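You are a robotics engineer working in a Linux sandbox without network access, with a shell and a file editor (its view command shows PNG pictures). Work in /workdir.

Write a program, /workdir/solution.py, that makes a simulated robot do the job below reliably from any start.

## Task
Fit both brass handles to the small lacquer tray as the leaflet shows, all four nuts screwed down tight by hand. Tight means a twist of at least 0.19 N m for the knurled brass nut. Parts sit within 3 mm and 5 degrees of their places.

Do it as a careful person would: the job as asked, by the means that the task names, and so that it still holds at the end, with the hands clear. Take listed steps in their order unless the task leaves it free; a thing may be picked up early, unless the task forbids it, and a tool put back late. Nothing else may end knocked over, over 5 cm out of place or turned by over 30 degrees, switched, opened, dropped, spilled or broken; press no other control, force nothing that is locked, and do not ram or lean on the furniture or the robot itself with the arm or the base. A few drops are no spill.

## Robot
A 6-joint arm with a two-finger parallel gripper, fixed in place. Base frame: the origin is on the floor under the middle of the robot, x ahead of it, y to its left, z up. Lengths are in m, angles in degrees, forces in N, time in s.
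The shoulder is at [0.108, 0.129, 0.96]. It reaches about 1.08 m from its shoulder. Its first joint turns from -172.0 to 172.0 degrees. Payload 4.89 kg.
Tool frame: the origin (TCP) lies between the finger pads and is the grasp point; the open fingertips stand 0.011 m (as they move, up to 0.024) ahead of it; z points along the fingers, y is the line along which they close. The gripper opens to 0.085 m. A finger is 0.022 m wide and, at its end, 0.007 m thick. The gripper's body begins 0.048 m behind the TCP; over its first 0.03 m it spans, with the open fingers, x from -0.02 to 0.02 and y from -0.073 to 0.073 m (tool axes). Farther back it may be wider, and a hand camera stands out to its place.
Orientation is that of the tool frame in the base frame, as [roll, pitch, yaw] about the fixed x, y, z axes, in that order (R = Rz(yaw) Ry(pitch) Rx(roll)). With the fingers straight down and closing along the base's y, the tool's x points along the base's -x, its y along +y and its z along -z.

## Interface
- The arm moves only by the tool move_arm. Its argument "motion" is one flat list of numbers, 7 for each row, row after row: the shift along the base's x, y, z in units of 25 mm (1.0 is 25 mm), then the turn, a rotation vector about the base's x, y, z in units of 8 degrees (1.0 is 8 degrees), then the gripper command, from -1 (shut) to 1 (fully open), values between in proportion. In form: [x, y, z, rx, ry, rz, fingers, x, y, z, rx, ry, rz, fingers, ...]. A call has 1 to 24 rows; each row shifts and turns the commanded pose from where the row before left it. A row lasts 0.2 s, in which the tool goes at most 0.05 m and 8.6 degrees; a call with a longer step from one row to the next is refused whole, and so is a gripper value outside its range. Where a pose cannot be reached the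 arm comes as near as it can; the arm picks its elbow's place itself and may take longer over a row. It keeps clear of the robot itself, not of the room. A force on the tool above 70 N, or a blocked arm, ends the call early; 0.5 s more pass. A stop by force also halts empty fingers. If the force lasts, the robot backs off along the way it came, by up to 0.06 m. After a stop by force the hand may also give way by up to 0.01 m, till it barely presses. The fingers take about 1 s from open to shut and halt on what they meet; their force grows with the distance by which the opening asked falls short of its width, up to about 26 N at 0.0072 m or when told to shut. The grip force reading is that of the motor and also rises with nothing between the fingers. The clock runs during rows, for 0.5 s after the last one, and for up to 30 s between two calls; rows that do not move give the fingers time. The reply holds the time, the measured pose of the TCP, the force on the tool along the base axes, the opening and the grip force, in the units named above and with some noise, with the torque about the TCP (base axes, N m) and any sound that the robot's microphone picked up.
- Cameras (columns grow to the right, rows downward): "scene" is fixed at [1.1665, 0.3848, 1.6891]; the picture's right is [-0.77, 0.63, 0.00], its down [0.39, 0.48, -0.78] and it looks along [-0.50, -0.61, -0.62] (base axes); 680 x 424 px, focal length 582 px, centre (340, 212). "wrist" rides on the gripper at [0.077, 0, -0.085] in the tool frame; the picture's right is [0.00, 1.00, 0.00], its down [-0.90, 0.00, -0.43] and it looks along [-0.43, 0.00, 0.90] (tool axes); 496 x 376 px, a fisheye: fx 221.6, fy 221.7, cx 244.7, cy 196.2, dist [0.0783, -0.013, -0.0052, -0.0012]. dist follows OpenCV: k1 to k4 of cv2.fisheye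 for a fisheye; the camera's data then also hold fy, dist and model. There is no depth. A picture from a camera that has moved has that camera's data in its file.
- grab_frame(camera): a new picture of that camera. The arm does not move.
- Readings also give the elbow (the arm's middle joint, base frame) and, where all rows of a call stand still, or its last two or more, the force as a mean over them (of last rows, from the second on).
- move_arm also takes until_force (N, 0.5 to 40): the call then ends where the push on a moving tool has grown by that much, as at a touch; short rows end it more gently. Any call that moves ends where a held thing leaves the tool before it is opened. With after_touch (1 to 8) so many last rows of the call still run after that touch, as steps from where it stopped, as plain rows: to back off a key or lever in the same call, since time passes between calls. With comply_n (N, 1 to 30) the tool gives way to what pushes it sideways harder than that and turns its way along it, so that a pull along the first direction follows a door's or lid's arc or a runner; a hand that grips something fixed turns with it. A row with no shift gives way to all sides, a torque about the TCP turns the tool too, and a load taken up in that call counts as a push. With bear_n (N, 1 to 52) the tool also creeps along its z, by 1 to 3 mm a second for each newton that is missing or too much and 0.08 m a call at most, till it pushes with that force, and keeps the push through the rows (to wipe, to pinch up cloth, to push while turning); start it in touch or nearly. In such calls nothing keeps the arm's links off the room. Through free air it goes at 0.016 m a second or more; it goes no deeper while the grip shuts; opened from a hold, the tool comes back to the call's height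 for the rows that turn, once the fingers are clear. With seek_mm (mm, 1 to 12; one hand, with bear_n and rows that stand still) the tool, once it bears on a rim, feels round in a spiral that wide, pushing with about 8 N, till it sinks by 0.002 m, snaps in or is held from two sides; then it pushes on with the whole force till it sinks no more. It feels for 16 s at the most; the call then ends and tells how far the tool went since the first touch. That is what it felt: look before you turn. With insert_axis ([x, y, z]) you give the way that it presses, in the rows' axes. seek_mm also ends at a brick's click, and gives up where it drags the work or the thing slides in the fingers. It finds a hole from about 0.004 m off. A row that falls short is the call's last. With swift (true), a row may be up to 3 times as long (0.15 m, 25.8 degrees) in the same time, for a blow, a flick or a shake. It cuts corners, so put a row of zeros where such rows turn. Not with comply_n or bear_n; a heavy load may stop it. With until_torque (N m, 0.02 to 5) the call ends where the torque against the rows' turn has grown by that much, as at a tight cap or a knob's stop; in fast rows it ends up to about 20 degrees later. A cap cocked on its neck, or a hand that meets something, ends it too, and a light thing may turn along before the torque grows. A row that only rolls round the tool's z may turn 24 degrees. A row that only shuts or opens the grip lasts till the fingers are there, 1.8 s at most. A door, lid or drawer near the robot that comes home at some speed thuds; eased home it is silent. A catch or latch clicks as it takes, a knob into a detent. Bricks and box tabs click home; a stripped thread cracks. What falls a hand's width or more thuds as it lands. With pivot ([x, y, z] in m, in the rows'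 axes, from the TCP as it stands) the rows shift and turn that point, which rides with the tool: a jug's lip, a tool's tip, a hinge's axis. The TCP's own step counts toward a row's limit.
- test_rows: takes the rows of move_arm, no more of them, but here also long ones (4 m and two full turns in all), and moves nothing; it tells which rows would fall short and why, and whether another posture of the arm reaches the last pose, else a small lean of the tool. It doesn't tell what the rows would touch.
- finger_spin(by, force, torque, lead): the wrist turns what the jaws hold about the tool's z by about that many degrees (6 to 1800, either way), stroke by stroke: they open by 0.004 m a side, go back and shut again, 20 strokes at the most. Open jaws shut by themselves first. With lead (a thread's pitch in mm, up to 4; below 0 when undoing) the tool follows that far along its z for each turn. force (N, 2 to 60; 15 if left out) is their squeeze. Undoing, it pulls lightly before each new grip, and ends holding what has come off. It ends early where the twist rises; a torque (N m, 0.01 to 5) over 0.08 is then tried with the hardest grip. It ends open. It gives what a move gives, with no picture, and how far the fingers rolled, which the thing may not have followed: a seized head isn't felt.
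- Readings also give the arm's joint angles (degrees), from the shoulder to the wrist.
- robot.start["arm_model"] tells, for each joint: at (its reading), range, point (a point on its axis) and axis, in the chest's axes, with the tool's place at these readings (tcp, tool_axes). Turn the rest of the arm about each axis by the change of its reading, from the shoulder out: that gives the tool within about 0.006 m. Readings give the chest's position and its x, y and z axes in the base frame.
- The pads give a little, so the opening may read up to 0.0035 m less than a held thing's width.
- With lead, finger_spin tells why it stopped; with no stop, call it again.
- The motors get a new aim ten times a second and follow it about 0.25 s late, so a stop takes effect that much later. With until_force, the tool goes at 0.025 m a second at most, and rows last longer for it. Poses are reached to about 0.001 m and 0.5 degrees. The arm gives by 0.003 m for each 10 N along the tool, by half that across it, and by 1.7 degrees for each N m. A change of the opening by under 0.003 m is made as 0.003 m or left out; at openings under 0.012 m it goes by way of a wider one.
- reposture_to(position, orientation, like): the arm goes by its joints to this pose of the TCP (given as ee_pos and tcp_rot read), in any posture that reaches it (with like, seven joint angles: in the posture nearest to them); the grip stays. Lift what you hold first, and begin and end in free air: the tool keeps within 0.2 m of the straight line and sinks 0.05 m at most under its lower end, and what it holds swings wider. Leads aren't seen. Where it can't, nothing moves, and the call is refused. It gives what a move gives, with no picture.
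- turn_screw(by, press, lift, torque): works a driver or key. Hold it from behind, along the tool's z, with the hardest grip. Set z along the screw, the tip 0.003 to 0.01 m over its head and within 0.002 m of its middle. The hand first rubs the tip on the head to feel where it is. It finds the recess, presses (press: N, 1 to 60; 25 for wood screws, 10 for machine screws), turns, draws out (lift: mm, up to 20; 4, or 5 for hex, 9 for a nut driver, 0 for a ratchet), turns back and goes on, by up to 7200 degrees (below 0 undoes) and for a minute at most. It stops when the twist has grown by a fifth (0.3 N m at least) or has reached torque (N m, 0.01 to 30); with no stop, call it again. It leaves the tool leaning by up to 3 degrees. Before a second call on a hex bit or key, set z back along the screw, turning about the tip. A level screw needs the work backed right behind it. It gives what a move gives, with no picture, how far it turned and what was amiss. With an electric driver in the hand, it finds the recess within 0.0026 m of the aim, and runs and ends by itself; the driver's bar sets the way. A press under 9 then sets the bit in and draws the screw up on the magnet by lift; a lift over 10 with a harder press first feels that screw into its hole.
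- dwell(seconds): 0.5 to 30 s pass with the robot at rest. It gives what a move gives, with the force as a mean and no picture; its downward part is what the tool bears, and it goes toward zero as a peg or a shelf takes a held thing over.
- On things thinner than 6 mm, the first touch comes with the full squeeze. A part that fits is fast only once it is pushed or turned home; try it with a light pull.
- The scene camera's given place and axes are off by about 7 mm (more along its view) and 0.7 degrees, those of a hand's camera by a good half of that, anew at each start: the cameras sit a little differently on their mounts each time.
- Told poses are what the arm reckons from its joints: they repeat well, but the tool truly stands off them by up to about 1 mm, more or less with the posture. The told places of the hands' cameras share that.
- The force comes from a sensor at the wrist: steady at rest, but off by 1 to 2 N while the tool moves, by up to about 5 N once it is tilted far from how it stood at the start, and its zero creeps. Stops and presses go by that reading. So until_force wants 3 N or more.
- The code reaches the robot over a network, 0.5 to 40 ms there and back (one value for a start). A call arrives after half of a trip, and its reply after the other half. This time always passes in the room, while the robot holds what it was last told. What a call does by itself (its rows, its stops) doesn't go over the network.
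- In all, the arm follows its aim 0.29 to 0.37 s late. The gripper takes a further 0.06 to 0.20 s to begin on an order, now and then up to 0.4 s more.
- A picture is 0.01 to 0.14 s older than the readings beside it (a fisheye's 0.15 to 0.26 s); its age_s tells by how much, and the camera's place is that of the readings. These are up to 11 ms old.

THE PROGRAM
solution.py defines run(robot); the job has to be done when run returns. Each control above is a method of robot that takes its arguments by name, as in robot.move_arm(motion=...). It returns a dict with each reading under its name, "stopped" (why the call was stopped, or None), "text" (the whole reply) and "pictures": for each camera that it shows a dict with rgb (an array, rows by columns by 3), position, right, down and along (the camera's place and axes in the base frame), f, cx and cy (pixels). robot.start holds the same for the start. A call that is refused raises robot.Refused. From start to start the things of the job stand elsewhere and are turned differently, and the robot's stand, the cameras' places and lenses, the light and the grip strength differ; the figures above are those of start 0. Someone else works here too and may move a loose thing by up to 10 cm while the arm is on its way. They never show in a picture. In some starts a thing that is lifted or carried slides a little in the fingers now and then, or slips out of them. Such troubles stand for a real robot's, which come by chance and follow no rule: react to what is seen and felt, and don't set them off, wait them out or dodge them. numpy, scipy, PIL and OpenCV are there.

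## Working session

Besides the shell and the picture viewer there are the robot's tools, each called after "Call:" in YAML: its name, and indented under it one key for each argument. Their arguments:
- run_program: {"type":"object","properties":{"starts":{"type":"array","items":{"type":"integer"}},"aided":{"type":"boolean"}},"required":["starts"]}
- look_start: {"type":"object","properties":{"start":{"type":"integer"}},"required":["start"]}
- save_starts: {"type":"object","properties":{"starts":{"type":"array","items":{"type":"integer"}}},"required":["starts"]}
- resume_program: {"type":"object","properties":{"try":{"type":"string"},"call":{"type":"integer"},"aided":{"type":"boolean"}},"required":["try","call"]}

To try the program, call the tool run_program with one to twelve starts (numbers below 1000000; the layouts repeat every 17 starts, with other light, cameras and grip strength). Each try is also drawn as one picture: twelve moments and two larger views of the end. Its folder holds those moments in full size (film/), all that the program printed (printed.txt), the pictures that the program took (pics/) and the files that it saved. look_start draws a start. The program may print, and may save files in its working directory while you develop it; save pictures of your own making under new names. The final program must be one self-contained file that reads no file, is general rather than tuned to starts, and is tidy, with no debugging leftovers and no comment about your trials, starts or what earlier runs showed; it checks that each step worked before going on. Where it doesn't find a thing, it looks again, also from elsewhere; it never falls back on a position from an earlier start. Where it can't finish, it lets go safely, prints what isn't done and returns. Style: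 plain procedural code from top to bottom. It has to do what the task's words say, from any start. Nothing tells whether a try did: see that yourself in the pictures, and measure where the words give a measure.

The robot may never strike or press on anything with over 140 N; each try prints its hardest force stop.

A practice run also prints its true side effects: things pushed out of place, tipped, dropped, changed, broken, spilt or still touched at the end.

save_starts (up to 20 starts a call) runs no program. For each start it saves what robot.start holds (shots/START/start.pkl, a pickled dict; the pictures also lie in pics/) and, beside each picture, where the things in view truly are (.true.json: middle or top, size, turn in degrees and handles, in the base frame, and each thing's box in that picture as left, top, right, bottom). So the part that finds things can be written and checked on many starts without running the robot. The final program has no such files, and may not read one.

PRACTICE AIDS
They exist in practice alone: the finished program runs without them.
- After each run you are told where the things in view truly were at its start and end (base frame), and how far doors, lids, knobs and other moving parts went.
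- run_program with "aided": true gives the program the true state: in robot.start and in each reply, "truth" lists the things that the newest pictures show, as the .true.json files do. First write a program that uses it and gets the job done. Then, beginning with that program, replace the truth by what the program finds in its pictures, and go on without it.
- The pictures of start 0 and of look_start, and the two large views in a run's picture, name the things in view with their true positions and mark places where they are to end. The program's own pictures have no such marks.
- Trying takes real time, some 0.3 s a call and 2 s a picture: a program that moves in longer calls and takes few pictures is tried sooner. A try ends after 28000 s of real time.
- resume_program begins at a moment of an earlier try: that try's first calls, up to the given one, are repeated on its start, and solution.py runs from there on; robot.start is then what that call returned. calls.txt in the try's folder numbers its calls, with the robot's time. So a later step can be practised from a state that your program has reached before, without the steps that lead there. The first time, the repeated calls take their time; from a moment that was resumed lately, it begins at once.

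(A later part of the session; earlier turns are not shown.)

```bash
cd /workdir && sed -n 800,1200p solution.py
```

```text
    return now['tcp'] + now['axes'] @ job['held']['mid']


def let_go(robot):
    width, job['held'] = job['held']['width'], None
    grip(robot, width + 0.016)


def set_down(robot, place, yaw, lean):
    """Lowers the held part till it is borne with its middle near a place, and lets it go."""
    held = job['held']
    travel(robot, pose_with(held['mid'], place + 0.016 * UP, yaw, lean))
    if not creep(robot, -0.035, step=0.0015):
        raise Setback(f"nothing bears the {held['kind']}")
    part = {'kind': held['kind'], 'mid': held_mid(), 'axis': now['axes'] @ held['axis'], 'fill': 1}
    trace('  set', part['mid'] - place, now['ft_force'])
    job['loose'].append(part)
    let_go(robot)
    rise(robot)
    return part


def bench(but=None):
    """A free spot on the tray's floor."""
    spots = [on_tray(-0.03, across, FLOOR_Z) for across in (0, 0.055, -0.055)]
    others = [part['mid'] for part in job['loose'] if part is not but] + [pose[0] for pose in job['blocked']]
    return max(spots, key=lambda spot: min([np.linalg.norm((other - spot)[:2]) for other in others] + [0.05]))


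def set_on_bench(robot, lean):
    """Sets the held part on the bench; if it lies, then with its top toward the tray's left end."""
    held, angle = job['held'], job['tray'][2]
    axis = hand(0, lean) @ held['axis']
    place = bench() + foot_depth(held['kind'], axis[None])[0] * UP
    if abs(axis[2]) < 0.7 and lean < 45:
        wanted = angle - heading(axis) + np.array([0, 180] if held['kind'] == 'post' else [0])
    else:
        wanted = np.array([angle + 90 + 90 * np.sign(lean)])
    options = [(abs(wrap(yaw - wanted)).min() / 100 + abs(wrap(yaw - angle - 90)) / 1000,
                [pose_with(held['mid'], place, yaw, lean)]) for yaw in wanted[0] + np.arange(0, 360, 30)]
    return set_down(robot, place, choose(robot, options, held['width'], obstacles())[0][1], lean)


def best_grasp(robot, part):
    """The grasp of a loose post or nut that keeps best clear of its neighbours."""
    lying, options = abs(part['axis'][2]) < 0.7, []
    for turn in np.arange(0, 360, 90 if lying else 15):
        yaw = heading(part['axis']) + turn
        for lean in (0, 15, -15, 30, -30):
            pose = grasp_pose(part, yaw, lean)
            repeats = sum(np.linalg.norm(old[0] - pose[0]) < 0.02 and abs(wrap(2 * (old[1] - yaw))) < 80
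                          for old in job['blocked'])
            ends_on = lying and turn % 180 != 0
            options.append((abs(lean) / 20 + abs(twist_of_wrist(pose)) / 300 + 2 * ends_on + 4 * repeats, [pose]))
    return choose(robot, options, WIDTH[part['kind']] + 0.014, obstacles(part))[0]


def fetch_upright(robot, kind, yaw, lean):
    """Brings a post or nut to the bench, stands it up there and takes it, centred, with a lean."""
    part = next_part(robot, kind)
    for _ in range(8):
        look_at(robot, part)
        angle, axis = job['tray'][2], part['axis']
        if kind == 'post' and axis[2] < 0.7 and axis @ unit(angle) < 0:
            part['axis'] = axis = -axis
        on_bench = np.linalg.norm((part['mid'] - bench(part))[:2]) < 0.03
        if on_bench and axis[2] > 0.7:
            part.update(axis=UP, mid=np.array([*part['mid'][:2], FLOOR_Z + foot_depth(kind, UP[None])[0]]))
            height, radius = PROFILE[kind][1]
            view = photo(robot, pose_with(job['camera'], part['mid'] + 0.21 * UP, yaw, lean))
            middle, shown = find_circle(view, part['mid'] + height * UP, radius, 0.003)
            trace('  circle', middle - part['mid'], float(shown))
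            if shown > 0.4:
                part['mid'][:2] = middle[:2]
            take(robot, part, grasp_pose(part, yaw, lean))
            return
        if on_bench and (axis[2] < -0.7 or abs(wrap(heading(axis) - angle)) < 25):
            take(robot, part, grasp_pose(part, angle if axis[2] < -0.7 else heading(axis), -40))
            part = set_on_bench(robot, 50)
        else:
            pose = best_grasp(robot, part)
            take(robot, part, pose)
            check_tray(robot)
            part = set_on_bench(robot, pose[2])
    raise Setback(f'the {kind} would not stand upright')


# ---------------------------------------------------------------- the steps of the leaflet

def stud_posture(robot, kind, corner):
    """The yaw and lean for work on a stud, and how far the hand can swing to either side there."""
    part, options = fitted_part(kind, corner), []
    for lean in (0, 20, 30, 40):
        swing, best = (30, 180) if lean else (60, 90)
        for turn in range(90, 240, 30):
            sides = (0, -swing, swing) if kind == 'nut' else (0,)
            options.append((lean / 20 + abs(turn - best) / 100,
                            [grasp_pose(part, job['tray'][2] + turn + side, lean) for side in sides]))
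    points = obstacles()
    poses = choose(robot, options, 0.04, points[np.linalg.norm((points - part['mid'])[:, :2], axis=1) > 0.05])
    return poses[0][1], poses[0][2], poses[-1][1] - poses[0][1]


def taps_on_stud(robot, corner, yaw, lean):
    """Lowers the held post or nut onto a stud at spot after spot; yields how far it got past the top."""
    held = job['held']
    foot = held['mid'] + held['axis'] * PROFILE[held['kind']][0, 0]
    check_corner(robot, corner)
    stud = on_tray(*STUD * corner, STUD_Z + 0.012)
    travel(robot, pose_with(foot, stud, yaw, lean))
    spots = [(0, 0)] + [(1.3, turn) for turn in (0, 180, 60, 240, 120, 300)]
    spots += [(2.5, turn) for turn in range(0, 360, 30)]
    for millimetres, turn in spots:
        settle(robot, pose_with(foot, stud + millimetres / 1000 * unit(yaw + turn), yaw, lean), foot)
        touched = creep(robot, STUD_Z - 0.01 - stud[2])
        height = (now['tcp'] + now['axes'] @ foot)[2]
        trace('  tap', millimetres, turn, touched, height, now['ft_force'])
        yield STUD_Z - height
        stud[2] = max(height, STUD_Z) + 0.005
        drive(robot, rows_through([at_height(now['pose'], pose_with(foot, stud, yaw, lean)[0][2])]))
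    raise Setback(f"the {held['kind']} did not find its stud")


def fit_post(robot, corner):
    yaw, lean, _ = stud_posture(robot, 'post', corner)
    fetch_upright(robot, 'post', yaw, lean)
    for depth in taps_on_stud(robot, corner, yaw, lean):
        if depth > 0.004:
            break
    for _ in range(3):                                # rubbing on the stud may stop it early
        if not creep(robot, FITTED_Z['post'] - 0.008 - held_mid()[2], step=0.0015):
            raise Setback('the post went down beside its stud')
        if held_mid()[2] < FITTED_Z['post'] + 0.004:
            break
    trace('  seat', held_mid(), now['ft_force'])
    let_go(robot)
    creep(robot, grasp_pose(fitted_part('post', corner), yaw, lean)[0][2] - now['tcp'][2], step=0.002)
    grip(robot, SHUT)
    stands = abs(now['opening'] - WIDTH['post']) < 0.004
    grip(robot, WIDTH['post'] + 0.016)
    if not stands:
        raise Setback('the post does not stand on its stud')
    job['fitted'].append(('post', corner))


def measure_held_bar(robot, lean):
    """Finds the hole at the camera's end of the held bar; gives the two holes in the tool frame."""
    held = job['held']
    forward = hand(0, lean).T @ unit(0)
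    guess = held_mid() + now['axes'] @ forward * STUD[1] + 0.005 * UP
    hole, shown = find_circle(photo(robot), guess, 0.0049, 0.008)
    trace('  hole', (hole - guess) @ now['axes'], float(shown))
    if shown < 0.3:
        raise Setback('the hole of the bar is not where it should be')
    held['mid'] = held['mid'] + (hole - guess) @ now['axes']
    return held['mid'] + np.outer([STUD[1], -STUD[1]], forward)


def feel_top(robot, part, yaw, lean):
    """The height of a part's top, felt with the shut fingers."""
    rise(robot)
    grip(robot, SHUT)
    travel(robot, at_height(grasp_pose(part, yaw, lean), part['mid'][2] + 0.03 + tip_depth(lean)))
    creep(robot, -0.035, step=0.0015)
    return now['tcp'][2] - tip_depth(lean)


def fit_bar(robot, end):
    goal = fitted_part('bar', end)
    options = [(lean, [grasp_pose(goal, job['tray'][2] + 90, lean)]) for lean in (0, 20, 30, 35, 40, 45)]
    lean = choose(robot, options, OPEN, [UP * 9])[0][2]
    bar = next_part(robot, 'bar')
    look_at(robot, bar)
    options = [(abs(wrap(yaw - job['tray'][2] - 90)) / 100, [grasp_pose(bar, yaw, lean)])
               for yaw in heading(bar['axis']) + np.array([0, 180])]
    take(robot, bar, choose(robot, options, 0.032, obstacles(bar))[0])
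    check_tray(robot, 0.09 * end[0], 0)
    held, goal, yaw = job['held'], fitted_part('bar', end), job['tray'][2] + 90
    travel(robot, at_height(pose_with(held['mid'], goal['mid'], yaw, lean), TRAVEL_Z))
    holes = measure_held_bar(robot, lean)
    travel(robot, pose_with(held['mid'], goal['mid'] + 0.031 * UP, yaw, lean))
    tries = [(0, 0, 0), (1, 0, 0), (-1, 0, 0), (0, 1, 1), (0, -1, -1), (0, 0, 1), (0, 0, -1), (2, 0, 0), (-2, 0, 0),
             (1, 1, 1), (1, -1, -1), (-1, 1, 1), (-1, -1, -1), (0, 1, -1), (0, -1, 1)]
    for lengthwise, near, far in 0.0013 * np.array(tries):
        place = goal['mid'] + lengthwise * unit(yaw) + (near + far) / 2 * unit(yaw + 90) + 0.031 * UP
        settle(robot, pose_with(held['mid'], place, yaw + np.degrees((near - far) / 2 / STUD[1]), lean), holes)
        touched = creep(robot, -0.04)
        trace('  bar', lengthwise, near, far, touched, held_mid(), now['ft_force'], now['ft_torque'])
        if touched and held_mid()[2] < FITTED_Z['bar'] + 0.005:
            break
        drive(robot, rows_through([at_height(now['pose'], now['tcp'][2] + place[2] - held_mid()[2])], step=0.01))
    else:
        raise Setback('the bar did not go over its studs')
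    let_go(robot)
    height = feel_top(robot, goal, yaw, lean) - 0.005
    trace('  bar height', height)
    if abs(height - FITTED_Z['bar']) > 0.0045:
        goal['mid'][2] = height
        rise(robot)
        take(robot, goal, grasp_pose(goal, yaw, lean))
        job['held']['from'] = held['from']
        raise Setback('the bar does not lie on its posts')
    job['fitted'].append(('bar', end))


def start_nut(robot, corner, yaw, lean):
    """Sets a nut on a stud and turns it a little, till the thread holds it against a light pull."""
    fetch_upright(robot, 'nut', yaw, lean)
    for _ in taps_on_stud(robot, corner, yaw, lean):
        drive(robot, rows_through([pose_with(job['held']['mid'], held_mid(), yaw - turn, lean) for turn in range(6, 31, 6)]))
        trace('  turned', held_mid(), now['ft_force'])
        if creep(robot, 0.005, force=4):
            break
    trace('  engaged', held_mid(), now['ft_force'])
    let_go(robot)
    job['fitted'].append(('nut', corner))


def twist_on(point):
    """The torque about the upright through a point."""
    return (np.array(now['ft_torque']) + np.cross(now['tcp'] - point, now['ft_force']))[2]


def tighten(robot, corner, yaw, lean, swing):
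    """Turns a nut stroke by stroke till it withstands the twist asked for over three strokes."""
    nut, slack, idle, twists = fitted_part('nut', corner), WIDTH['nut'] + 0.012, [], []
    grip(robot, slack)
    for turned in np.arange(0, 3000, 2 * swing):
        nut['mid'][2] = FITTED_Z['nut'] + max(0, 0.0055 - PITCH * turned / 360)
        stroke = [grasp_pose(nut, yaw + side, lean) for side in np.linspace(swing, -swing, int(swing / 3.5) + 1)]
        drive(robot, rows_through([pose for pose in stroke[::-1] if wrap(pose[1] - now['pose'][1]) > 0] or stroke[:1]))
        idle.append(twist_on(nut['mid']))
        free = np.array(now['ft_force'])
        grip(robot, SHUT)
        if abs(now['opening'] - WIDTH['nut']) > 0.004:
            grip(robot, slack)
            job['fitted'].remove(('nut', corner))
            raise Setback('the nut is no longer on its stud')
        drive(robot, rows_through(stroke[1:]))
        twists.append(twist_on(nut['mid']) - np.median(idle))
        trace('  stroke', turned, twists[-1], now['ft_force'] - free, now['opening'], now['text'].count('crack'))
        nut['mid'][:2] += 0.00008 * (now['ft_force'] - free)[:2]      # a side force shows where its axis is
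        grip(robot, slack)
        if len(twists) > 2 and min(twists[-3:]) > TIGHT * 0.7 and np.mean(twists[-3:]) > TIGHT + 0.01:
            return
    raise Setback('the nut does not come tight')


def fit_nut(robot, corner):
    yaw, lean, swing = stud_posture(robot, 'nut', corner)
    if ('nut', corner) in job['fitted']:
        check_corner(robot, corner)
        pose = grasp_pose(fitted_part('nut', corner), yaw, lean)
        travel(robot, at_height(pose, pose[0][2] + 0.006))
    else:
        start_nut(robot, corner, yaw, lean)
    tighten(robot, corner, yaw, lean, swing)


def free_hand(robot):
    """Sets down whatever is held and lifts the hand clear."""
    rise(robot)
    held = job['held']
    if held and held['kind'] == 'bar':
        set_down(robot, *held['from'])
    elif held:
        set_on_bench(robot, held['from'][2])
    grip(robot, OPEN)


def attempt(robot, step, place):
    """Does a step, tidying up and looking round anew after each setback; True if it got done."""
    for count in range(6):
        try:
            if 'tray' not in job:
                locate_tray(robot)
                survey(robot, wide=False)
            elif count:
                if not measure_tray(robot):
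                    locate_tray(robot)
                free_hand(robot)
                survey(robot, wide=True)
            step(robot, place)
            return True
        except (Setback, robot.Refused) as reason:
            print('Setback:', reason)
            trace('SETBACK', reason)
    return False


def run(robot):
    note(robot.start)
    job.update(home=now['tcp'], room=now['tcp'], column=np.array(robot.start['arm_model']['point'][0][:2]), width=OPEN,
               held=None, loose=[], fitted=[], tried=[], blocked=[], clutter=np.empty((0, 3)))
    corners = {'near left': (1, 1), 'far left': (1, -1), 'far right': (-1, -1), 'near right': (-1, 1)}
    steps = [(fit_post, corner, f'the {name} post') for name, corner in corners.items()]
    steps += [(fit_bar, (1, 0), 'the left bar'), (fit_bar, (-1, 0), 'the right bar')]
    steps += [(fit_nut, corner, f'the {name} nut') for name, corner in corners.items()]
    undone = []
    for step, place, name in steps:
        blocked = undone and not all(other.endswith('nut') for other in undone)
        trace('STEP', name)
        if blocked or not attempt(robot, step, place):
            undone.append(name)
    try:
        free_hand(robot)
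        rise(robot, 1.05)
    except (Setback, robot.Refused) as reason:
        print('Setback:', reason)
    print('Not done: ' + ', '.join(undone) if undone else 'Both handles are fitted and all four nuts are tight.')
```

```bash
cd /workdir && nproc && free -g && df -h . && ls runs | tail -8 && cp solution.py backup_025.py
```

```text
2
               total        used        free      shared  buff/cache   available
Mem:               3           0           3           0           0           3
Swap:              0           0           0
Filesystem      Size  Used Avail Use% Mounted on
/dev/vda        252G  2.3G   79G   3% /
019_start7
020_start0
021_start0
022_start29
022_start31
022_start4
023_start31
024_start31
```

Call:
run_program:
  starts: [46,48,26,32,18,19,24,30]

```text
start 46: the program ran to its end; ended at 2154 s after 1272 calls; force stops 0; side effects: none; picture: runs/025_start46/film.png
truly, at the start (base frame, m): small lacquer tray middle [0.109, -0.513, 0.809], turned -178.0 degrees; brass post middle [0.528, -0.374, 0.788], turned 40.0 degrees; brass post middle [0.367, -0.503, 0.78], turned 54.0 degrees; brass post middle [0.368, -0.462, 0.78], turned 171.0 degrees; brass post middle [0.492, -0.584, 0.788], turned 18.0 degrees; brass handle bar middle [0.455, -0.482, 0.783], turned 180.0 degrees; brass handle bar middle [0.401, -0.482, 0.783], turned 180.0 degrees; knurled brass nut middle [0.576, -0.351, 0.775], turned 140.0 degrees; knurled brass nut middle [0.607, -0.462, 0.775], turned -86.0 degrees; knurled brass nut middle [0.568, -0.511, 0.78], turned 0.0 degrees; knurled brass nut middle [0.559, -0.595, 0.78], turned -170.0 degrees; milk jug middle [-0.23, -0.89, 0.81], turned -180.0 degrees; tumbler middle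 [-0.08, -0.92, 0.806], turned 180.0 degrees; teaspoon middle [-0.24, -0.69, 0.767], turned 80.0 degrees; mug middle [-0.36, -0.7, 0.807], turned 150.0 degrees; tray leaflet middle [0.174, -0.766, 0.893], turned -179.0 degrees
truly, at the end (base frame, m): small lacquer tray middle [0.11, -0.513, 0.809], turned -178.0 degrees; brass post middle [0.276, -0.611, 0.82], turned 11.0 degrees; brass post middle [-0.056, -0.415, 0.82], turned -19.0 degrees; brass post middle [-0.05, -0.621, 0.82], turned 99.0 degrees; brass post middle [0.27, -0.406, 0.82], turned -45.0 degrees; brass handle bar middle [0.273, -0.509, 0.845], turned -179.0 degrees; brass handle bar middle [-0.052, -0.518, 0.845], turned -178.0 degrees; knurled brass nut middle [0.27, -0.405, 0.862], turned 87.0 degrees; knurled brass nut middle [-0.05, -0.621, 0.862], turned -129.0 degrees; knurled brass nut middle [-0.056, -0.415, 0.867], turned 151.0 degrees; knurled brass nut middle [0.276, -0.611, 0.862], turned 151.0 degrees; teaspoon middle [-0.24, -0.69, 0.767], turned 80.0 degrees; right table drawer middle [-0.2, -0.51, 0.65], slid to 0.0 (shut 0.0, open 0.33)
truly, parts that move: right table drawer slides from 0 (shut) to 330 (open) mm: 0 at the start, 0 to 0 on the way, 0 at the end; remote louder key slides from 0 (shut) to 2 (open) mm: -0 at the start, -0 to -0 on the way, -0 at the end; remote power key slides from 0 (shut) to 2 (open) mm: -0 at the start, -0 to -0 on the way, -0 at the end; remote quieter key slides from 0 (shut) to 2 (open) mm: -0 at the start, -0 to -0 on the way, -0 at the end; left table drawer slides from 0 (shut) to 330 (open) mm: 0 at the start, 0 to 0 on the way, 0 at the end; remote channel key slides from 0 (shut) to 2 (open) mm: -0 at the start, -0 to -0 on the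 way, -0 at the end; remote mute key slides from 0 (shut) to 2 (open) mm: -0 at the start, -0 to -0 on the way, -0 at the end
Setback: the nut did not find its stud
Both handles are fitted and all four nuts are tight.

start 48: the program ran to its end; ended at 2346 s after 1362 calls; force stops 0; side effects: none; picture: runs/025_start48/film.png
truly, at the start (base frame, m): small lacquer tray middle [0.167, -0.436, 0.809], turned -175.0 degrees; brass post middle [0.582, -0.368, 0.788], turned 175.0 degrees; brass post middle [0.569, -0.415, 0.788], turned -155.0 degrees; brass post middle [0.671, -0.342, 0.768], turned 91.0 degrees; brass post middle [0.563, -0.519, 0.788], turned 0.0 degrees; brass handle bar middle [0.505, -0.432, 0.783], turned 180.0 degrees; brass handle bar middle [0.451, -0.432, 0.783], turned 180.0 degrees; knurled brass nut middle [0.574, -0.303, 0.776], turned 0.0 degrees; knurled brass nut middle [0.618, -0.403, 0.78], turned 0.0 degrees; knurled brass nut middle [0.582, -0.481, 0.78], turned -111.0 degrees; knurled brass nut middle [0.667, -0.514, 0.773], turned -110.0 degrees
truly, at the end (base frame, m): small lacquer tray middle [0.167, -0.434, 0.809], turned -175.0 degrees; brass post middle [0.015, -0.552, 0.82], turned 134.0 degrees; brass post middle [-0.005, -0.346, 0.82], turned 118.0 degrees; brass post middle [0.32, -0.316, 0.82], turned -53.0 degrees; brass handle bar middle [0.329, -0.42, 0.845], turned -175.0 degrees; brass handle bar middle [0.006, -0.449, 0.845], turned -175.0 degrees; knurled brass nut middle [0.015, -0.552, 0.862], turned -63.0 degrees; knurled brass nut middle [0.32, -0.317, 0.862], turned -147.0 degrees; knurled brass nut middle [-0.004, -0.347, 0.862], turned 95.0 degrees; tray leaflet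 middle [0.114, -0.704, 0.893], turned -178.0 degrees; teaspoon middle [-0.19, -0.64, 0.767], turned 80.0 degrees
truly, parts that move: remote power key slides from 0 (shut) to 2 (open) mm: -0 at the start, -0 to -0 on the way, -0 at the end; remote louder key slides from 0 (shut) to 2 (open) mm: -0 at the start, -0 to -0 on the way, -0 at the end; remote quieter key slides from 0 (shut) to 2 (open) mm: -0 at the start, -0 to -0 on the way, -0 at the end; remote channel key slides from 0 (shut) to 2 (open) mm: -0 at the start, -0 to -0 on the way, -0 at the end; left table drawer slides from 0 (shut) to 330 (open) mm: 0 at the start, 0 to 0 on the way, 0 at the end; remote mute key slides from 0 (shut) to 2 (open) mm: -0 at the start, -0 to -0 on the way, -0 at the end; spray trigger turns from 0 (shut) to 20 (open) degrees: -0 at the start, -0 to -0 on the way, -0 at the end; right table drawer slides from 0 (shut) to 330 (open) mm: 0 at the start, 0 to 0 on the way, 0 at the end
Setback: the bar did not go over its studs
Both handles are fitted and all four nuts are tight.

start 26: the program ran to its end; ended at 1679 s after 1091 calls; force stops 0; side effects: none; picture: runs/025_start26/film.png
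truly, at the start (base frame, m): small lacquer tray middle [0.35, -0.467, 0.809], turned -178.0 degrees; brass post middle [0.82, -0.509, 0.768], turned -90.0 degrees; brass post middle [0.769, -0.305, 0.78], turned -65.0 degrees; brass post middle [0.714, -0.303, 0.78], turned 91.0 degrees; brass post middle [0.69, -0.545, 0.788], turned 155.0 degrees; brass handle bar middle [0.655, -0.432, 0.783], turned 180.0 degrees; brass handle bar middle [0.601, -0.432, 0.783], turned 180.0 degrees; knurled brass nut middle [0.768, -0.345, 0.78], turned 0.0 degrees; knurled brass nut middle [0.712, -0.383, 0.78], turned -168.0 degrees; knurled brass nut middle [0.772, -0.442, 0.78], turned -90.0 degrees; knurled brass nut middle [0.821, -0.562, 0.772], turned 131.0 degrees
truly, at the end (base frame, m): small lacquer tray middle [0.349, -0.467, 0.809], turned -178.0 degrees; brass post middle [0.183, -0.37, 0.82], turned 114.0 degrees; brass post middle [0.19, -0.576, 0.82], turned -113.0 degrees; brass post middle [0.515, -0.564, 0.82], turned 23.0 degrees; brass post middle [0.508, -0.358, 0.82], turned 93.0 degrees; brass handle bar middle [0.187, -0.473, 0.845], turned -178.0 degrees; brass handle bar middle [0.511, -0.461, 0.845], turned -178.0 degrees; knurled brass nut middle [0.508, -0.358, 0.862], turned -62.0 degrees; knurled brass nut middle [0.19, -0.576, 0.862], turned 129.0 degrees; knurled brass nut middle [0.515, -0.564, 0.862], turned -139.0 degrees; knurled brass nut middle [0.821, -0.562, 0.772], turned 131.0 degrees; tray leaflet middle [0.391, -0.718, 0.893], turned -180.0 degrees; teaspoon middle [-0.04, -0.64, 0.767], turned 80.0 degrees; tumbler middle [0.12, -0.87, 0.806], turned 180.0 degrees; milk jug middle [-0.03, -0.84, 0.81], turned -180.0 degrees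; mug middle [-0.16, -0.65, 0.807], turned 150.0 degrees
truly, parts that move: left table drawer slides from 0 (shut) to 330 (open) mm: 0 at the start, 0 to 0 on the way, 0 at the end; remote power key slides from 0 (shut) to 2 (open) mm: -0 at the start, -0 to -0 on the way, -0 at the end; remote louder key slides from 0 (shut) to 2 (open) mm: -0 at the start, -0 to -0 on the way, -0 at the end; remote quieter key slides from 0 (shut) to 2 (open) mm: -0 at the start, -0 to -0 on the way, -0 at the end; remote channel key slides from 0 (shut) to 2 (open) mm: -0 at the start, -0 to -0 on the way, -0 at the end; remote mute key slides from 0 (shut) to 2 (open) mm: -0 at the start, -0 to -0 on the way, -0 at the end; right table drawer slides from 0 (shut) to 330 (open) mm: 0 at the start, 0 to 0 on the way, 0 at the end
Setback: no pose for it is within reach
Setback: no pose for it is within reach
Setback: no pose for it is within reach
Setback: no pose for it is within reach
Setback: no pose for it is within reach
Setback: no pose for it is within reach
Not done: the near right nut

start 32: the program ran to its end; ended at 1995 s after 1156 calls; force stops 0; side effects: none; picture: runs/025_start32/film.png
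truly, at the start (base frame, m): small lacquer tray middle [0.373, -0.48, 0.809], turned 178.0 degrees; brass post middle [0.805, -0.589, 0.78], turned 134.0 degrees; brass post middle [0.709, -0.33, 0.768], turned 6.0 degrees; brass post middle [0.713, -0.511, 0.788], turned 0.0 degrees; brass post middle [0.703, -0.479, 0.788], turned -175.0 degrees; brass handle bar middle [0.655, -0.482, 0.783], turned -180.0 degrees; brass handle bar middle [0.601, -0.482, 0.783], turned -180.0 degrees; knurled brass nut middle [0.786, -0.369, 0.78], turned 133.0 degrees; knurled brass nut middle [0.768, -0.453, 0.78], turned 0.0 degrees; knurled brass nut middle [0.768, -0.511, 0.78], turned 0.0 degrees; knurled brass nut middle [0.744, -0.613, 0.775], turned -73.0 degrees
truly, at the end (base frame, m): small lacquer tray middle [0.373, -0.479, 0.809], turned 178.0 degrees; brass post middle [0.206, -0.576, 0.82], turned -6.0 degrees; brass post middle [0.539, -0.381, 0.82], turned -69.0 degrees; brass post middle [0.214, -0.37, 0.82], turned -69.0 degrees; brass post middle [0.531, -0.587, 0.82], turned 136.0 degrees; brass handle bar middle [0.21, -0.473, 0.845], turned 178.0 degrees; brass handle bar middle [0.535, -0.484, 0.845], turned 178.0 degrees; knurled brass nut middle [0.539, -0.381, 0.862], turned 65.0 degrees; knurled brass nut middle [0.206, -0.576, 0.862], turned -66.0 degrees; knurled brass nut middle [0.213, -0.37, 0.862], turned -58.0 degrees; knurled brass nut middle [0.532, -0.587, 0.862], turned 166.0 degrees
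truly, parts that move: left table drawer slides from 0 (shut) to 330 (open) mm: 0 at the start, 0 to 0 on the way, 0 at the end; remote power key slides from 0 (shut) to 2 (open) mm: -0 at the start, -0 to -0 on the way, -0 at the end; remote louder key slides from 0 (shut) to 2 (open) mm: -0 at the start, -0 to -0 on the way, -0 at the end; remote quieter key slides from 0 (shut) to 2 (open) mm: -0 at the start, -0 to -0 on the way, -0 at the end; remote channel key slides from 0 (shut) to 2 (open) mm: -0 at the start, -0 to -0 on the way, -0 at the end; remote mute key slides from 0 (shut) to 2 (open) mm: -0 at the start, -0 to -0 on the way, -0 at the end; right table drawer slides from 0 (shut) to 330 (open) mm: 0 at the start, 0 to 0 on the way, 0 at the end
Setback: no pose for it is within reach
Setback: the post slipped out of the fingers
Setback: the post slipped out of the fingers
Both handles are fitted and all four nuts are tight.

start 18: the program ran to its end; ended at 1743 s after 948 calls; force stops 0; side effects: none; picture: runs/025_start18/film.png
truly, at the start (base frame, m): small lacquer tray middle [0.37, 0.225, 0.809], turned -92.0 degrees; brass post middle [0.45, 0.563, 0.788], turned 75.0 degrees; brass post middle [0.253, 0.543, 0.78], turned 41.0 degrees; brass post middle [0.411, 0.563, 0.788], turned 90.0 degrees; brass post middle [0.512, 0.592, 0.78], turned -168.0 degrees; brass handle bar middle [0.382, 0.505, 0.783], turned -90.0 degrees; brass handle bar middle [0.382, 0.451, 0.783], turned -90.0 degrees; knurled brass nut middle [0.252, 0.653, 0.772], turned -3.0 degrees; knurled brass nut middle [0.353, 0.618, 0.78], turned 90.0 degrees; knurled brass nut middle [0.398, 0.657, 0.775], turned 160.0 degrees; knurled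 brass nut middle [0.472, 0.636, 0.78], turned -54.0 degrees; tray leaflet middle [0.636, 0.129, 0.893], turned -85.0 degrees; yellow tulip middle [0.807, 0.227, 0.768], turned 95.0 degrees; teaspoon middle [0.59, -0.19, 0.767], turned 170.0 degrees; orange tulip middle [0.857, 0.207, 0.768], turned 91.0 degrees
truly, at the end (base frame, m): small lacquer tray middle [0.369, 0.225, 0.809], turned -92.0 degrees; brass post middle [0.475, 0.385, 0.82], turned 32.0 degrees; brass post middle [0.261, 0.066, 0.82], turned -24.0 degrees; brass post middle [0.467, 0.06, 0.82], turned 42.0 degrees; brass post middle [0.27, 0.391, 0.82], turned 96.0 degrees; brass handle bar middle [0.364, 0.063, 0.845], turned -92.0 degrees; brass handle bar middle [0.374, 0.387, 0.845], turned -92.0 degrees; knurled brass nut middle [0.476, 0.385, 0.862], turned -78.0 degrees; knurled brass nut middle [0.261, 0.065, 0.862], turned 24.0 degrees; knurled brass nut middle [0.467, 0.06, 0.862], turned 98.0 degrees; knurled brass nut middle [0.27, 0.391, 0.862], turned -121.0 degrees; tray leaflet middle [0.636, 0.129, 0.893], turned -85.0 degrees
truly, parts that move: left table drawer slides from 0 (shut) to 330 (open) mm: 0 at the start, 0 to 0 on the way, 0 at the end; remote power key slides from 0 (shut) to 2 (open) mm: -0 at the start, -0 to -0 on the way, -0 at the end; remote louder key slides from 0 (shut) to 2 (open) mm: -0 at the start, -0 to -0 on the way, -0 at the end; remote quieter key slides from 0 (shut) to 2 (open) mm: -0 at the start, -0 to -0 on the way, -0 at the end; remote channel key slides from 0 (shut) to 2 (open) mm: -0 at the start, -0 to -0 on the way, -0 at the end; remote mute key slides from 0 (shut) to 2 (open) mm: -0 at the start, -0 to -0 on the way, -0 at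 the end; right table drawer slides from 0 (shut) to 330 (open) mm: 0 at the start, 0 to 0 on the way, 0 at the end
Both handles are fitted and all four nuts are tight.

start 19: the program ran to its end; ended at 2376 s after 1381 calls; force stops 0; side effects: none; picture: runs/025_start19/film.png
truly, at the start (base frame, m): small lacquer tray middle [0.195, -0.495, 0.809], turned 8.0 degrees; brass post middle [0.555, -0.353, 0.78], turned 74.0 degrees; brass post middle [0.58, -0.458, 0.788], turned -135.0 degrees; brass post middle [0.544, -0.447, 0.788], turned -171.0 degrees; brass post middle [0.56, -0.596, 0.788], turned 79.0 degrees; brass handle bar middle [0.505, -0.482, 0.783], turned -180.0 degrees; brass handle bar middle [0.451, -0.482, 0.783], turned -180.0 degrees; knurled brass nut middle [0.653, -0.355, 0.772], turned -90.0 degrees; knurled brass nut middle [0.618, -0.453, 0.78], turned 0.0 degrees; knurled brass nut middle [0.618, -0.511, 0.78], turned 0.0 degrees; knurled brass nut middle [0.627, -0.64, 0.773], turned -177.0 degrees; tray leaflet middle [0.261, -0.753, 0.893], turned -179.0 degrees; teaspoon middle [-0.19, -0.69, 0.767], turned 80.0 degrees
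truly, at the end (base frame, m): small lacquer tray middle [0.197, -0.492, 0.809], turned 7.0 degrees; brass post middle [0.372, -0.574, 0.82], turned 41.0 degrees; brass post middle [0.023, -0.411, 0.82], turned 165.0 degrees; brass post middle [0.048, -0.615, 0.82], turned 145.0 degrees; brass post middle [0.346, -0.369, 0.82], turned 30.0 degrees; brass handle bar middle [0.035, -0.513, 0.845], turned -173.0 degrees; brass handle bar middle [0.358, -0.471, 0.845], turned -173.0 degrees; knurled brass nut middle [0.345, -0.369, 0.862], turned -155.0 degrees; knurled brass nut middle [0.048, -0.615, 0.862], turned -50.0 degrees; knurled brass nut middle [0.022, -0.411, 0.862], turned -48.0 degrees; knurled brass nut middle [0.372, -0.574, 0.862], turned 104.0 degrees; teaspoon middle [-0.19, -0.69, 0.767], turned 80.0 degrees; right table drawer middle [-0.15, -0.51, 0.65], slid to 0.0 (shut 0.0, open 0.33)
truly, parts that move: right table drawer slides from 0 (shut) to 330 (open) mm: 0 at the start, 0 to 0 on the way, 0 at the end; left table drawer slides from 0 (shut) to 330 (open) mm: 0 at the start, 0 to 0 on the way, 0 at the end; remote power key slides from 0 (shut) to 2 (open) mm: -0 at the start, -0 to -0 on the way, -0 at the end; remote louder key slides from 0 (shut) to 2 (open) mm: -0 at the start, -0 to -0 on the way, -0 at the end; remote channel key slides from 0 (shut) to 2 (open) mm: -0 at the start, -0 to -0 on the way, -0 at the end; remote quieter key slides from 0 (shut) to 2 (open) mm: -0 at the start, -0 to -0 on the way, -0 at the end; remote mute key slides from 0 (shut) to 2 (open) mm: -0 at the start, -0 to -0 on the way, -0 at the end; spray trigger turns from 0 (shut) to 20 (open) degrees: -0 at the start, -0 to -0 on the way, -0 at the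 end
Setback: the nut did not find its stud
Both handles are fitted and all four nuts are tight.

start 24: the program ran to its end; ended at 2069 s after 1184 calls; force stops 0; side effects: none; picture: runs/025_start24/film.png
truly, at the start (base frame, m): small lacquer tray middle [0.196, -0.485, 0.809], turned 178.0 degrees; brass post middle [0.565, -0.329, 0.768], turned 4.0 degrees; brass post middle [0.555, -0.626, 0.768], turned -166.0 degrees; brass post middle [0.416, -0.45, 0.78], turned 147.0 degrees; brass post middle [0.54, -0.483, 0.788], turned 118.0 degrees; brass handle bar middle [0.505, -0.482, 0.783], turned 180.0 degrees; brass handle bar middle [0.451, -0.482, 0.783], turned 180.0 degrees; knurled brass nut middle [0.618, -0.395, 0.78], turned 0.0 degrees; knurled brass nut middle [0.641, -0.449, 0.78], turned 173.0 degrees; knurled brass nut middle [0.634, -0.524, 0.78], turned 25.0 degrees; knurled brass nut middle [0.618, -0.569, 0.78], turned 0.0 degrees; tray leaflet middle [0.181, -0.738, 0.893], turned -177.0 degrees; handle parts board middle [0.535, -0.482, 0.77], turned 180.0 degrees; television remote middle [0.529, -0.72, 0.772], turned 90.0 degrees
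truly, at the end (base frame, m): small lacquer tray middle [0.196, -0.483, 0.809], turned 179.0 degrees; brass post middle [0.031, -0.582, 0.82], turned 156.0 degrees; brass post middle [0.035, -0.376, 0.82], turned 111.0 degrees; brass post middle [0.356, -0.59, 0.82], turned 76.0 degrees; brass post middle [0.362, -0.384, 0.82], turned 37.0 degrees; brass handle bar middle [0.359, -0.486, 0.845], turned 178.0 degrees; brass handle bar middle [0.034, -0.479, 0.845], turned 179.0 degrees; knurled brass nut middle [0.357, -0.59, 0.862], turned -68.0 degrees; knurled brass nut middle [0.362, -0.384, 0.862], turned 109.0 degrees; knurled brass nut middle [0.031, -0.582, 0.862], turned -19.0 degrees; knurled brass nut middle [0.036, -0.376, 0.862], turned -51.0 degrees; tray leaflet middle [0.181, -0.738, 0.893], turned -177.0 degrees
truly, parts that move: right table drawer slides from 0 (shut) to 330 (open) mm: 0 at the start, 0 to 0 on the way, 0 at the end; left table drawer slides from 0 (shut) to 330 (open) mm: 0 at the start, 0 to 0 on the way, 0 at the end; remote power key slides from 0 (shut) to 2 (open) mm: -0 at the start, -0 to -0 on the way, -0 at the end; remote louder key slides from 0 (shut) to 2 (open) mm: -0 at the start, -0 to -0 on the way, -0 at the end; remote quieter key slides from 0 (shut) to 2 (open) mm: -0 at the start, -0 to -0 on the way, -0 at the end; remote channel key slides from 0 (shut) to 2 (open) mm: -0 at the start, -0 to -0 on the way, -0 at the end; remote mute key slides from 0 (shut) to 2 (open) mm: -0 at the start, -0 to -0 on the way, -0 at the end
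Setback: something is in the way of the fingers at the post
Setback: something is in the way of the fingers at the post
Both handles are fitted and all four nuts are tight.

start 30: the program ran to its end; ended at 2405 s after 1329 calls; force stops 0; side effects: none; picture: runs/025_start30/film.png
truly, at the start (base frame, m): small lacquer tray middle [0.161, -0.477, 0.809], turned -176.0 degrees; brass post middle [0.535, -0.401, 0.788], turned 100.0 degrees; brass post middle [0.525, -0.36, 0.788], turned -73.0 degrees; brass post middle [0.551, -0.517, 0.788], turned -6.0 degrees; brass post middle [0.528, -0.483, 0.788], turned -32.0 degrees; brass handle bar middle [0.49, -0.471, 0.783], turned -178.0 degrees; brass handle bar middle [0.436, -0.472, 0.783], turned -178.0 degrees; knurled brass nut middle [0.6, -0.381, 0.78], turned 2.0 degrees; knurled brass nut middle [0.671, -0.439, 0.772], turned 15.0 degrees; knurled brass nut middle [0.673, -0.499, 0.772], turned -41.0 degrees; knurled brass nut middle [0.614, -0.569, 0.78], turned 96.0 degrees
truly, at the end (base frame, m): small lacquer tray middle [0.161, -0.475, 0.809], turned -176.0 degrees; brass post middle [0.317, -0.361, 0.82], turned 72.0 degrees; brass post middle [0.33, -0.567, 0.82], turned -134.0 degrees; brass post middle [0.005, -0.588, 0.82], turned -35.0 degrees; brass post middle [-0.008, -0.382, 0.82], turned -93.0 degrees; brass handle bar middle [0.0, -0.485, 0.845], turned -176.0 degrees; brass handle bar middle [0.324, -0.464, 0.845], turned -176.0 degrees; knurled brass nut middle [0.318, -0.362, 0.862], turned -48.0 degrees; knurled brass nut middle [0.005, -0.588, 0.862], turned 4.0 degrees; knurled brass nut middle [-0.008, -0.382, 0.862], turned 105.0 degrees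; knurled brass nut middle [0.331, -0.567, 0.862], turned 54.0 degrees; teaspoon middle [-0.19, -0.69, 0.767], turned 80.0 degrees; right table drawer middle [-0.15, -0.51, 0.65], slid to 0.0 (shut 0.0, open 0.33)
truly, parts that move: right table drawer slides from 0 (shut) to 330 (open) mm: 0 at the start, 0 to 0 on the way, 0 at the end; remote power key slides from 0 (shut) to 2 (open) mm: -0 at the start, -0 to -0 on the way, -0 at the end; remote louder key slides from 0 (shut) to 2 (open) mm: -0 at the start, -0 to -0 on the way, -0 at the end; remote quieter key slides from 0 (shut) to 2 (open) mm: -0 at the start, -0 to -0 on the way, -0 at the end; remote channel key slides from 0 (shut) to 2 (open) mm: -0 at the start, -0 to -0 on the way, -0 at the end; left table drawer slides from 0 (shut) to 330 (open) mm: 0 at the start, 0 to 0 on the way, 0 at the end; remote mute key slides from 0 (shut) to 2 (open) mm: -0 at the start, -0 to -0 on the way, -0 at the end
Setback: the bar slipped out of the fingers
Setback: the nut slipped out of the fingers
Both handles are fitted and all four nuts are tight.
```

```bash
cd /workdir; awk '/STEP the near left nut/,0' runs/025_start46/trace.txt | grep -v "found\|chose" | cut -c1-170
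```

```text
653.1 STEP the near left nut
661.1 look nut [ 0.5757 -0.352   0.7756] [-0.05  0.28  0.96] 0.7568 moved [ 0.0002 -0.0006  0.0004]
677.5   touched 0.0036 [0.  0.  0.9]
680.7   grip [-0.0001  0.0005  0.0076] 0.0261 26.8 [-0.1  0.8  1.7]
686.1   rim 0.0 -0.02 [-0.0002 -0.0002 -0.0226] 56
695.9   set [ 0.0001 -0.0006  0.0016] [0.2 0.4 0.9]
704.0 look nut [ 0.0768 -0.5187  0.7775] [0. 0. 1.] 0.8293 moved [-0.0025 -0.0039 -0.0047]
708.0   circle [-0.0002 -0.0002  0.0045] 0.9902
727.1   grip [ 0.0001  0.0002 -0.0004] 0.0257 26.4 [0.3 0.  1. ]
732.7   rim 0.0965 0.08 [ 0.0003  0.0004 -0.25  ] 36
749.8   tap 0 0 True 0.8557 [ 0.5 -0.3 -1.8]
751.5   turned [ 0.2689 -0.4052  0.8671] [-2.2 -2.7 -3. ]
752.9   engaged [ 0.2689 -0.4052  0.8671] [ 0.2 -0.3 -0.2]
764.3   stroke 0.0 0.0301 [ 3.   1.8 -0.5] 0.0257 0
775.2   stroke 120.0 0.0307 [-2.1 -1.8  0.1] 0.0257 0
786.4   stroke 240.0 0.0298 [2.9 2.7 0.2] 0.0251 0
797.3   stroke 360.0 0.0303 [ 0.6 -0.5 -0.2] 0.0257 0
808.1   stroke 480.0 0.0201 [-1.5  0.2  2.9] 0.0257 0
818.9   stroke 600.0 0.02 [0.4 0.2 2.9] 0.0251 0
830.0   stroke 720.0 0.0199 [ 0.3 -0.5  0.2] 0.0257 0
840.7   stroke 840.0 0.0199 [0.6 0.1 0. ] 0.0257 0
851.3   stroke 960.0 0.0299 [ 0.  -0.1 -0.6] 0.0251 0
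862.0   stroke 1080.0 0.02 [ 0.1 -0.3  0.4] 0.0257 0
872.7   stroke 1200.0 0.0107 [-2.7 -1.8  0.1] 0.0257 0
883.5   stroke 1320.0 0.3399 [0.  0.8 0.1] 0.0251 0
894.2   stroke 1440.0 0.34 [-0.5 -0.3  0.3] 0.0251 0
904.8   stroke 1560.0 0.3301 [0.  0.1 0.1] 0.0251 0
906.0 STEP the far left nut
913.1 look nut [ 0.5583 -0.5952  0.7791] [-0.02 -0.02  1.  ] 0.7291 moved [-0.0004  0.0001  0.0006]
932.8   grip [ 0.0002 -0.0005  0.0001] 0.0257 26.6 [0.5 0.4 1.2]
938.0   rim 0.0 -0.02 [-0.0002 -0.0007  0.1837] 56
949.1   set [ 0.0001 -0.0005 -0.0007] [ 0.2 -0.2  0.8]
957.4 look nut [ 0.079  -0.5154  0.7775] [0. 0. 1.] 0.8374 moved [-0.0004 -0.0004  0.0004]
961.5   circle [-0.     -0.0003  0.0045] 0.9924
981.9   grip [-0.0001 -0.0004 -0.0002] 0.0257 27.0 [0.4 0.1 1. ]
987.5   rim 0.0965 -0.08 [-0.0003 -0.0002  0.08  ] 35
1002.5   tap 0 0 True 0.8553 [ 0.4 -0.2 -1.4]
1004.4   turned [ 0.2755 -0.611   0.8667] [-0.7  0.1 -2.6]
1005.9   engaged [ 0.2756 -0.611   0.8667] [-0.2  0.6 -0.4]
1016.9   stroke 0.0 0.0303 [1.8 2.  0.8] 0.0257 0
1027.6   stroke 120.0 0.0306 [ 1.7 -3.7 -0.2] 0.0257 0
1039.0   stroke 240.0 0.0301 [-0.4 -0.4  0.3] 0.0251 0
1050.1   stroke 360.0 0.0402 [-0.4 -0.2  0.2] 0.0257 0
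1061.0   stroke 480.0 0.0195 [2.4 0.7 0.3] 0.0257 0
1072.0   stroke 600.0 0.0107 [-1.9 -1.4 -0.1] 0.0251 0
1083.8   stroke 720.0 0.0002 [-2.9  2.4 -1. ] 0.0257 0
1095.8   stroke 840.0 0.02 [-0.4 -0.2  0.1] 0.0257 0
1106.7   stroke 960.0 0.0201 [1.6 3.3 0. ] 0.0251 0
1118.4   stroke 1080.0 -0.0004 [ 0.2 -0.7  0.2] 0.0257 0
1131.2   stroke 1200.0 0.01 [-0.4 -0.8 -2.2] 0.0257 0
1143.0   stroke 1320.0 0.3101 [-0.6  0.2  0.1] 0.0257 0
1154.2   stroke 1440.0 0.27 [-0.3  0.1  0.4] 0.0257 0
1164.9   stroke 1560.0 0.2589 [ 3.2 -2.1  0.4] 0.0257 0
1166.6 STEP the far right nut
1173.6 look nut [ 0.6056 -0.4621  0.7739] [ 0.27 -0.07  0.96] 0.7224 moved [ 0.0002 -0.0003 -0.0001]
1195.6   touched 0.0049 [ 0.7 -0.2  1. ]
1198.9   grip [0.0001 0.0003 0.0092] 0.0257 26.6 [ 1.6 -0.1  2.8]
1204.2   rim 0.0 -0.02 [ 0.0002  0.0003 -0.0721] 56
1214.5   set [-0.0001 -0.0003 -0.0004] [ 0.5 -0.2  0.8]
1222.6 look nut [ 0.0772 -0.5103  0.7775] [0. 0. 1.] 0.8388 moved [-0.0018  0.0044 -0.0026]
1227.9   circle [0.0001 0.     0.0045] 0.9877
1250.3   grip [ 0.      0.0002 -0.0002] 0.0257 26.8 [0.6 1.1 1. ]
1255.8   rim -0.0965 -0.08 [-0.0004  0.0003 -0.1388] 35
1273.1   tap 0 0 True 0.8554 [ 1.5  0.9 -0.5]
1274.8   turned [-0.0508 -0.6209  0.867 ] [-0.6  1.1 -2.7]
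1276.2   engaged [-0.0509 -0.6209  0.867 ] [ 0.2  1.2 -0.9]
1287.2   stroke 0.0 0.0776 [ 0.2  0.9 -0.6] 0.0257 0
1297.8   stroke 60.0 0.0574 [ 0.1  0.  -0.7] 0.0257 0
1307.5   stroke 120.0 0.0822 [2.9 2.8 0.4] 0.0257 0
1317.4   stroke 180.0 0.0691 [-3.3 -1.8 -0.5] 0.0257 0
1327.8   stroke 240.0 0.0789 [ 0.3  0.  -0.1] 0.0257 0
1339.2   stroke 300.0 0.0487 [ 0.1  0.2 -0.9] 0.0257 0
1350.3   stroke 360.0 0.0882 [0.5 0.5 2.2] 0.0257 0
1360.2   stroke 420.0 0.0874 [-0.1  0.2 -1.3] 0.0251 0
1370.4   stroke 480.0 0.042 [0.3 5.3 0.7] 0.0257 0
1380.5   stroke 540.0 0.0647 [ 0.8  0.4 -0.8] 0.0257 0
1390.5   stroke 600.0 0.0716 [-2.6 -2.  -0.8] 0.0251 0
1400.8   stroke 660.0 0.0747 [ 0.6  0.4 -0.9] 0.0257 0
1410.6   stroke 720.0 0.079 [ 0.4  0.3 -0.3] 0.0257 0
1420.5   stroke 780.0 0.0886 [3.1 2.5 0. ] 0.0251 0
1431.4   stroke 840.0 0.0593 [ 0.4 -0.1 -1. ] 0.0257 0
1442.4   stroke 900.0 0.0636 [-0.2  0.  -0.6] 0.0257 0
1453.2   stroke 960.0 0.0623 [-2.9 -1.8 -1.1] 0.0251 0
1463.7   stroke 1020.0 0.0628 [-0.2  0.6  2.3] 0.0257 0
1473.9   stroke 1080.0 0.042 [ 2.1  2.3 -0.7] 0.0257 0
1483.8   stroke 1140.0 0.0461 [ 1.5 -2.1 -1.3] 0.0251 0
1494.0   stroke 1200.0 0.0425 [-2.4 -0.9  2. ] 0.0257 0
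1504.5   stroke 1260.0 0.072 [-3.7 -3.2 -3.1] 0.0257 0
1515.3   stroke 1320.0 0.0806 [2.1 3.2 2.5] 0.0251 0
1525.8   stroke 1380.0 0.4004 [ 4.2 -0.6 -0.3] 0.0251 0
1535.6   stroke 1440.0 0.4086 [0.6 1.1 0.6] 0.0251 0
1545.9   stroke 1500.0 0.4139 [ 0.8  0.6 -0.5] 0.0251 0
1547.2 STEP the near right nut
1554.9 look nut [ 0.5674 -0.512   0.7808] [ 0.05 -0.09  0.99] 0.7888 moved [-0.0002 -0.0009  0.0013]
1573.0   grip [ 0.0001 -0.0002 -0.0001] 0.0257 26.6 [ 0.5 -0.2  0.8]
1578.2   rim 0.0 -0.02 [ 0.0007 -0.0002  0.1057] 56
1589.2   set [0.0002 0.0001 0.0002] [ 0.5 -0.2  0.4]
1597.6 look nut [ 0.0791 -0.5139  0.7775] [0. 0. 1.] 0.8446 moved [-0.0005  0.0002 -0.0015]
1604.3   circle [0.0001 0.0008 0.0045] 0.6944
1622.8   grip [ 0.0001 -0.0005  0.0009] 0.0257 27.0 [-0.3  0.5  1.6]
1626.6   detour
1630.9   rim -0.0965 0.08 [-0.0004  0.0004 -0.0747] 24
1641.2   tap 0 0 True 0.8575 [-0.1  0.4  1.8]
1642.8   turned [-0.0562 -0.4153  0.8689] [0.1 1.1 0.1]
1654.9   tap 1.3 0 True 0.8586 [0.4 0.  1.7]
1656.6   turned [-0.0578 -0.4145  0.8702] [0.4 1.3 1.3]
1663.7   tap 1.3 180 True 0.8565 [-0.4  0.5  1.7]
1665.4   turned [-0.0561 -0.4154  0.868 ] [0.3 1.1 1.3]
1672.9   tap 1.3 60 True 0.8585 [ 0.2 -0.2  1.6]
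1674.6   turned [-0.0579 -0.4158  0.87  ] [0.4 0.7 0.7]
1683.4   tap 1.3 240 True 0.8559 [-1.3  0.8 -3.2]
1685.1   turned [-0.056  -0.4146  0.8693] [ 0.4  1.3 -0.1]
1699.2   tap 1.3 120 True 0.8586 [-0.3  0.   1.8]
1700.9   turned [-0.0567 -0.416   0.8699] [-0.1  2.2  0.4]
1710.6   tap 1.3 300 True 0.858 [0.2 0.  0.8]
1712.3   turned [-0.0568 -0.4137  0.8695] [0.2 0.8 0. ]
1722.1   tap 2.5 0 True 0.8584 [-0.1  0.1  1.4]
1723.8   turned [-0.0584 -0.4141  0.8705] [0.1 1.2 1.8]
1730.1   tap 2.5 30 True 0.8587 [-0.3  0.4  1.7]
1731.8   turned [-0.0592 -0.4147  0.8704] [-0.1  1.2  1.3]
1739.4   tap 2.5 60 True 0.8589 [-0.3  0.3  1.7]
1741.1   turned [-0.059  -0.4163  0.8707] [-0.7  1.4  1.9]
1754.0   tap 2.5 90 True 0.8591 [-0.9  0.6  1.5]
1755.7   turned [-0.0581 -0.4175  0.8707] [-0.1  1.5  1.1]
1764.5   tap 2.5 120 True 0.8592 [-0.6  0.2  1.8]
1766.2   turned [-0.0562 -0.4174  0.871 ] [0.2 0.4 1.2]
1779.2   tap 2.5 150 True 0.8595 [-0.8  0.1  1.5]
1780.9   turned [-0.0554 -0.4171  0.8711] [0.  1.1 0.9]
1794.0   tap 2.5 180 True 0.8594 [-0.7  0.4  2.4]
1795.7   turned [-0.0543 -0.4163  0.8708] [0.3 1.6 1.3]
1803.4   tap 2.5 210 True 0.8593 [-0.2  0.3  1.5]
1805.0   turned [-0.054  -0.4151  0.8711] [0.1 1.7 1. ]
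1811.7   tap 2.5 240 True 0.8594 [-0.1  0.5  1.7]
1813.3   turned [-0.0543 -0.414   0.8709] [0.  1.3 0.4]
1819.9   tap 2.5 270 True 0.8592 [-0.5  0.5  1.9]
1821.6   turned [-0.0556 -0.413   0.8707] [-0.1  1.6  1.4]
1829.3   tap 2.5 300 True 0.8592 [-0.4  0.4  1.6]
1831.0   turned [-0.0566 -0.4124  0.8709] [-0.3  1.5 -0.2]
1842.2   tap 2.5 330 True 0.8573 [0.  0.6 2. ]
1843.8   turned [-0.0573 -0.4126  0.8687] [0.6 2.4 1.2]
1846.6 SETBACK the nut did not find its stud
1850.0   rim 0.0 -0.02 [ 0.0003 -0.0002 -0.0034] 56
1863.0   set [ 0.0001 -0.0002  0.0017] [-0.3 -0.1  2.6]
1919.0 look nut [ 0.0806 -0.5146  0.7775] [0. 0. 1.] 0.8488 moved [-0.0004  0.0001  0.    ]
1925.7   circle [0.0002 0.0004 0.0045] 0.741
1943.2   grip [-0.0002 -0.0001 -0.0002] 0.0257 26.8 [-0.1  0.7  2.2]
1947.0   detour
1951.3   rim -0.0965 0.08 [ 0.0001  0.0001 -0.1569] 25
1964.9   tap 0 0 True 0.8576 [0.1 1.  2.3]
1966.5   turned [-0.0561 -0.4146  0.8691] [0.  1.7 0.5]
1973.3   tap 1.3 0 True 0.8585 [-0.3 -0.1  1.4]
1975.0   turned [-0.0573 -0.4141  0.8696] [-0.1  1.3  0.2]
1982.1   tap 1.3 180 True 0.8564 [-0.4 -0.3  2.3]
1983.9   turned [-0.0558 -0.4153  0.868 ] [-1.1  1.   1.8]
1994.9   tap 1.3 60 True 0.8585 [-0.3  0.3  1.9]
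1996.6   turned [-0.0573 -0.4153  0.8702] [0.3 1.1 1. ]
2003.3   tap 1.3 240 True 0.8573 [ 0.3 -0.1  0.5]
2005.0   turned [-0.0551 -0.4143  0.869 ] [0.  1.4 0.2]
2011.5   tap 1.3 120 True 0.8589 [-0.1  0.   1.9]
2013.2   turned [-0.0559 -0.4163  0.8702] [0.1 1.1 0.9]
2020.9   tap 1.3 300 True 0.8587 [-0.3  0.2  2.2]
2022.6   turned [-0.0562 -0.4134  0.8701] [0.3 1.1 0.5]
2036.8   tap 2.5 0 True 0.8592 [-0.1  0.8  1.6]
2038.4   turned [-0.0585 -0.4137  0.8704] [0.1 1.1 1.5]
2045.3   tap 2.5 30 True 0.859 [-0.2  0.7  1.8]
2047.0   turned [-0.0586 -0.4147  0.8705] [0.2 1.4 1.1]
2056.0   tap 2.5 60 True 0.859 [-0.8  0.3  2.2]
2057.7   turned [-0.0585 -0.416   0.8705] [0.2 1.2 1.2]
2064.3   tap 2.5 90 True 0.8587 [-0.3  0.2  2. ]
2066.0   turned [-0.0576 -0.4172  0.8704] [-0.2  1.2  1.3]
2072.8   tap 2.5 120 True 0.8587 [-0.2  0.4  2.1]
2074.5   turned [-0.0565 -0.4171  0.8701] [0.3 1.3 1.2]
2082.3   tap 2.5 150 True 0.8588 [-0.1  0.2  1.7]
2084.0   turned [-0.055  -0.4173  0.8702] [0.2 1.  1. ]
2090.8   tap 2.5 180 True 0.8587 [-0.1  0.2  2.3]
2092.5   turned [-0.0541 -0.4161  0.8701] [-0.2  1.4  1.3]
2100.3   tap 2.5 210 True 0.8583 [0.1 0.2 1.6]
2101.9   turned [-0.0533 -0.4151  0.8701] [0.8 0.8 1.1]
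2111.8   tap 2.5 240 True 0.8569 [-0.6  0.1  1.9]
2113.5   turned [-0.0551 -0.4135  0.8678] [-3.1  2.1 -0.7]
2114.6   engaged [-0.0548 -0.4136  0.8678] [-0.1  1.3 -0.2]
2126.2   stroke 0.0 0.2046 [3.8 8.9 4.8] 0.0257 0
2136.6   stroke 60.0 0.2322 [-0.8 13.4  2.9] 0.0257 0
2147.6   stroke 120.0 0.2316 [3.  5.6 4.9] 0.0257 0
```

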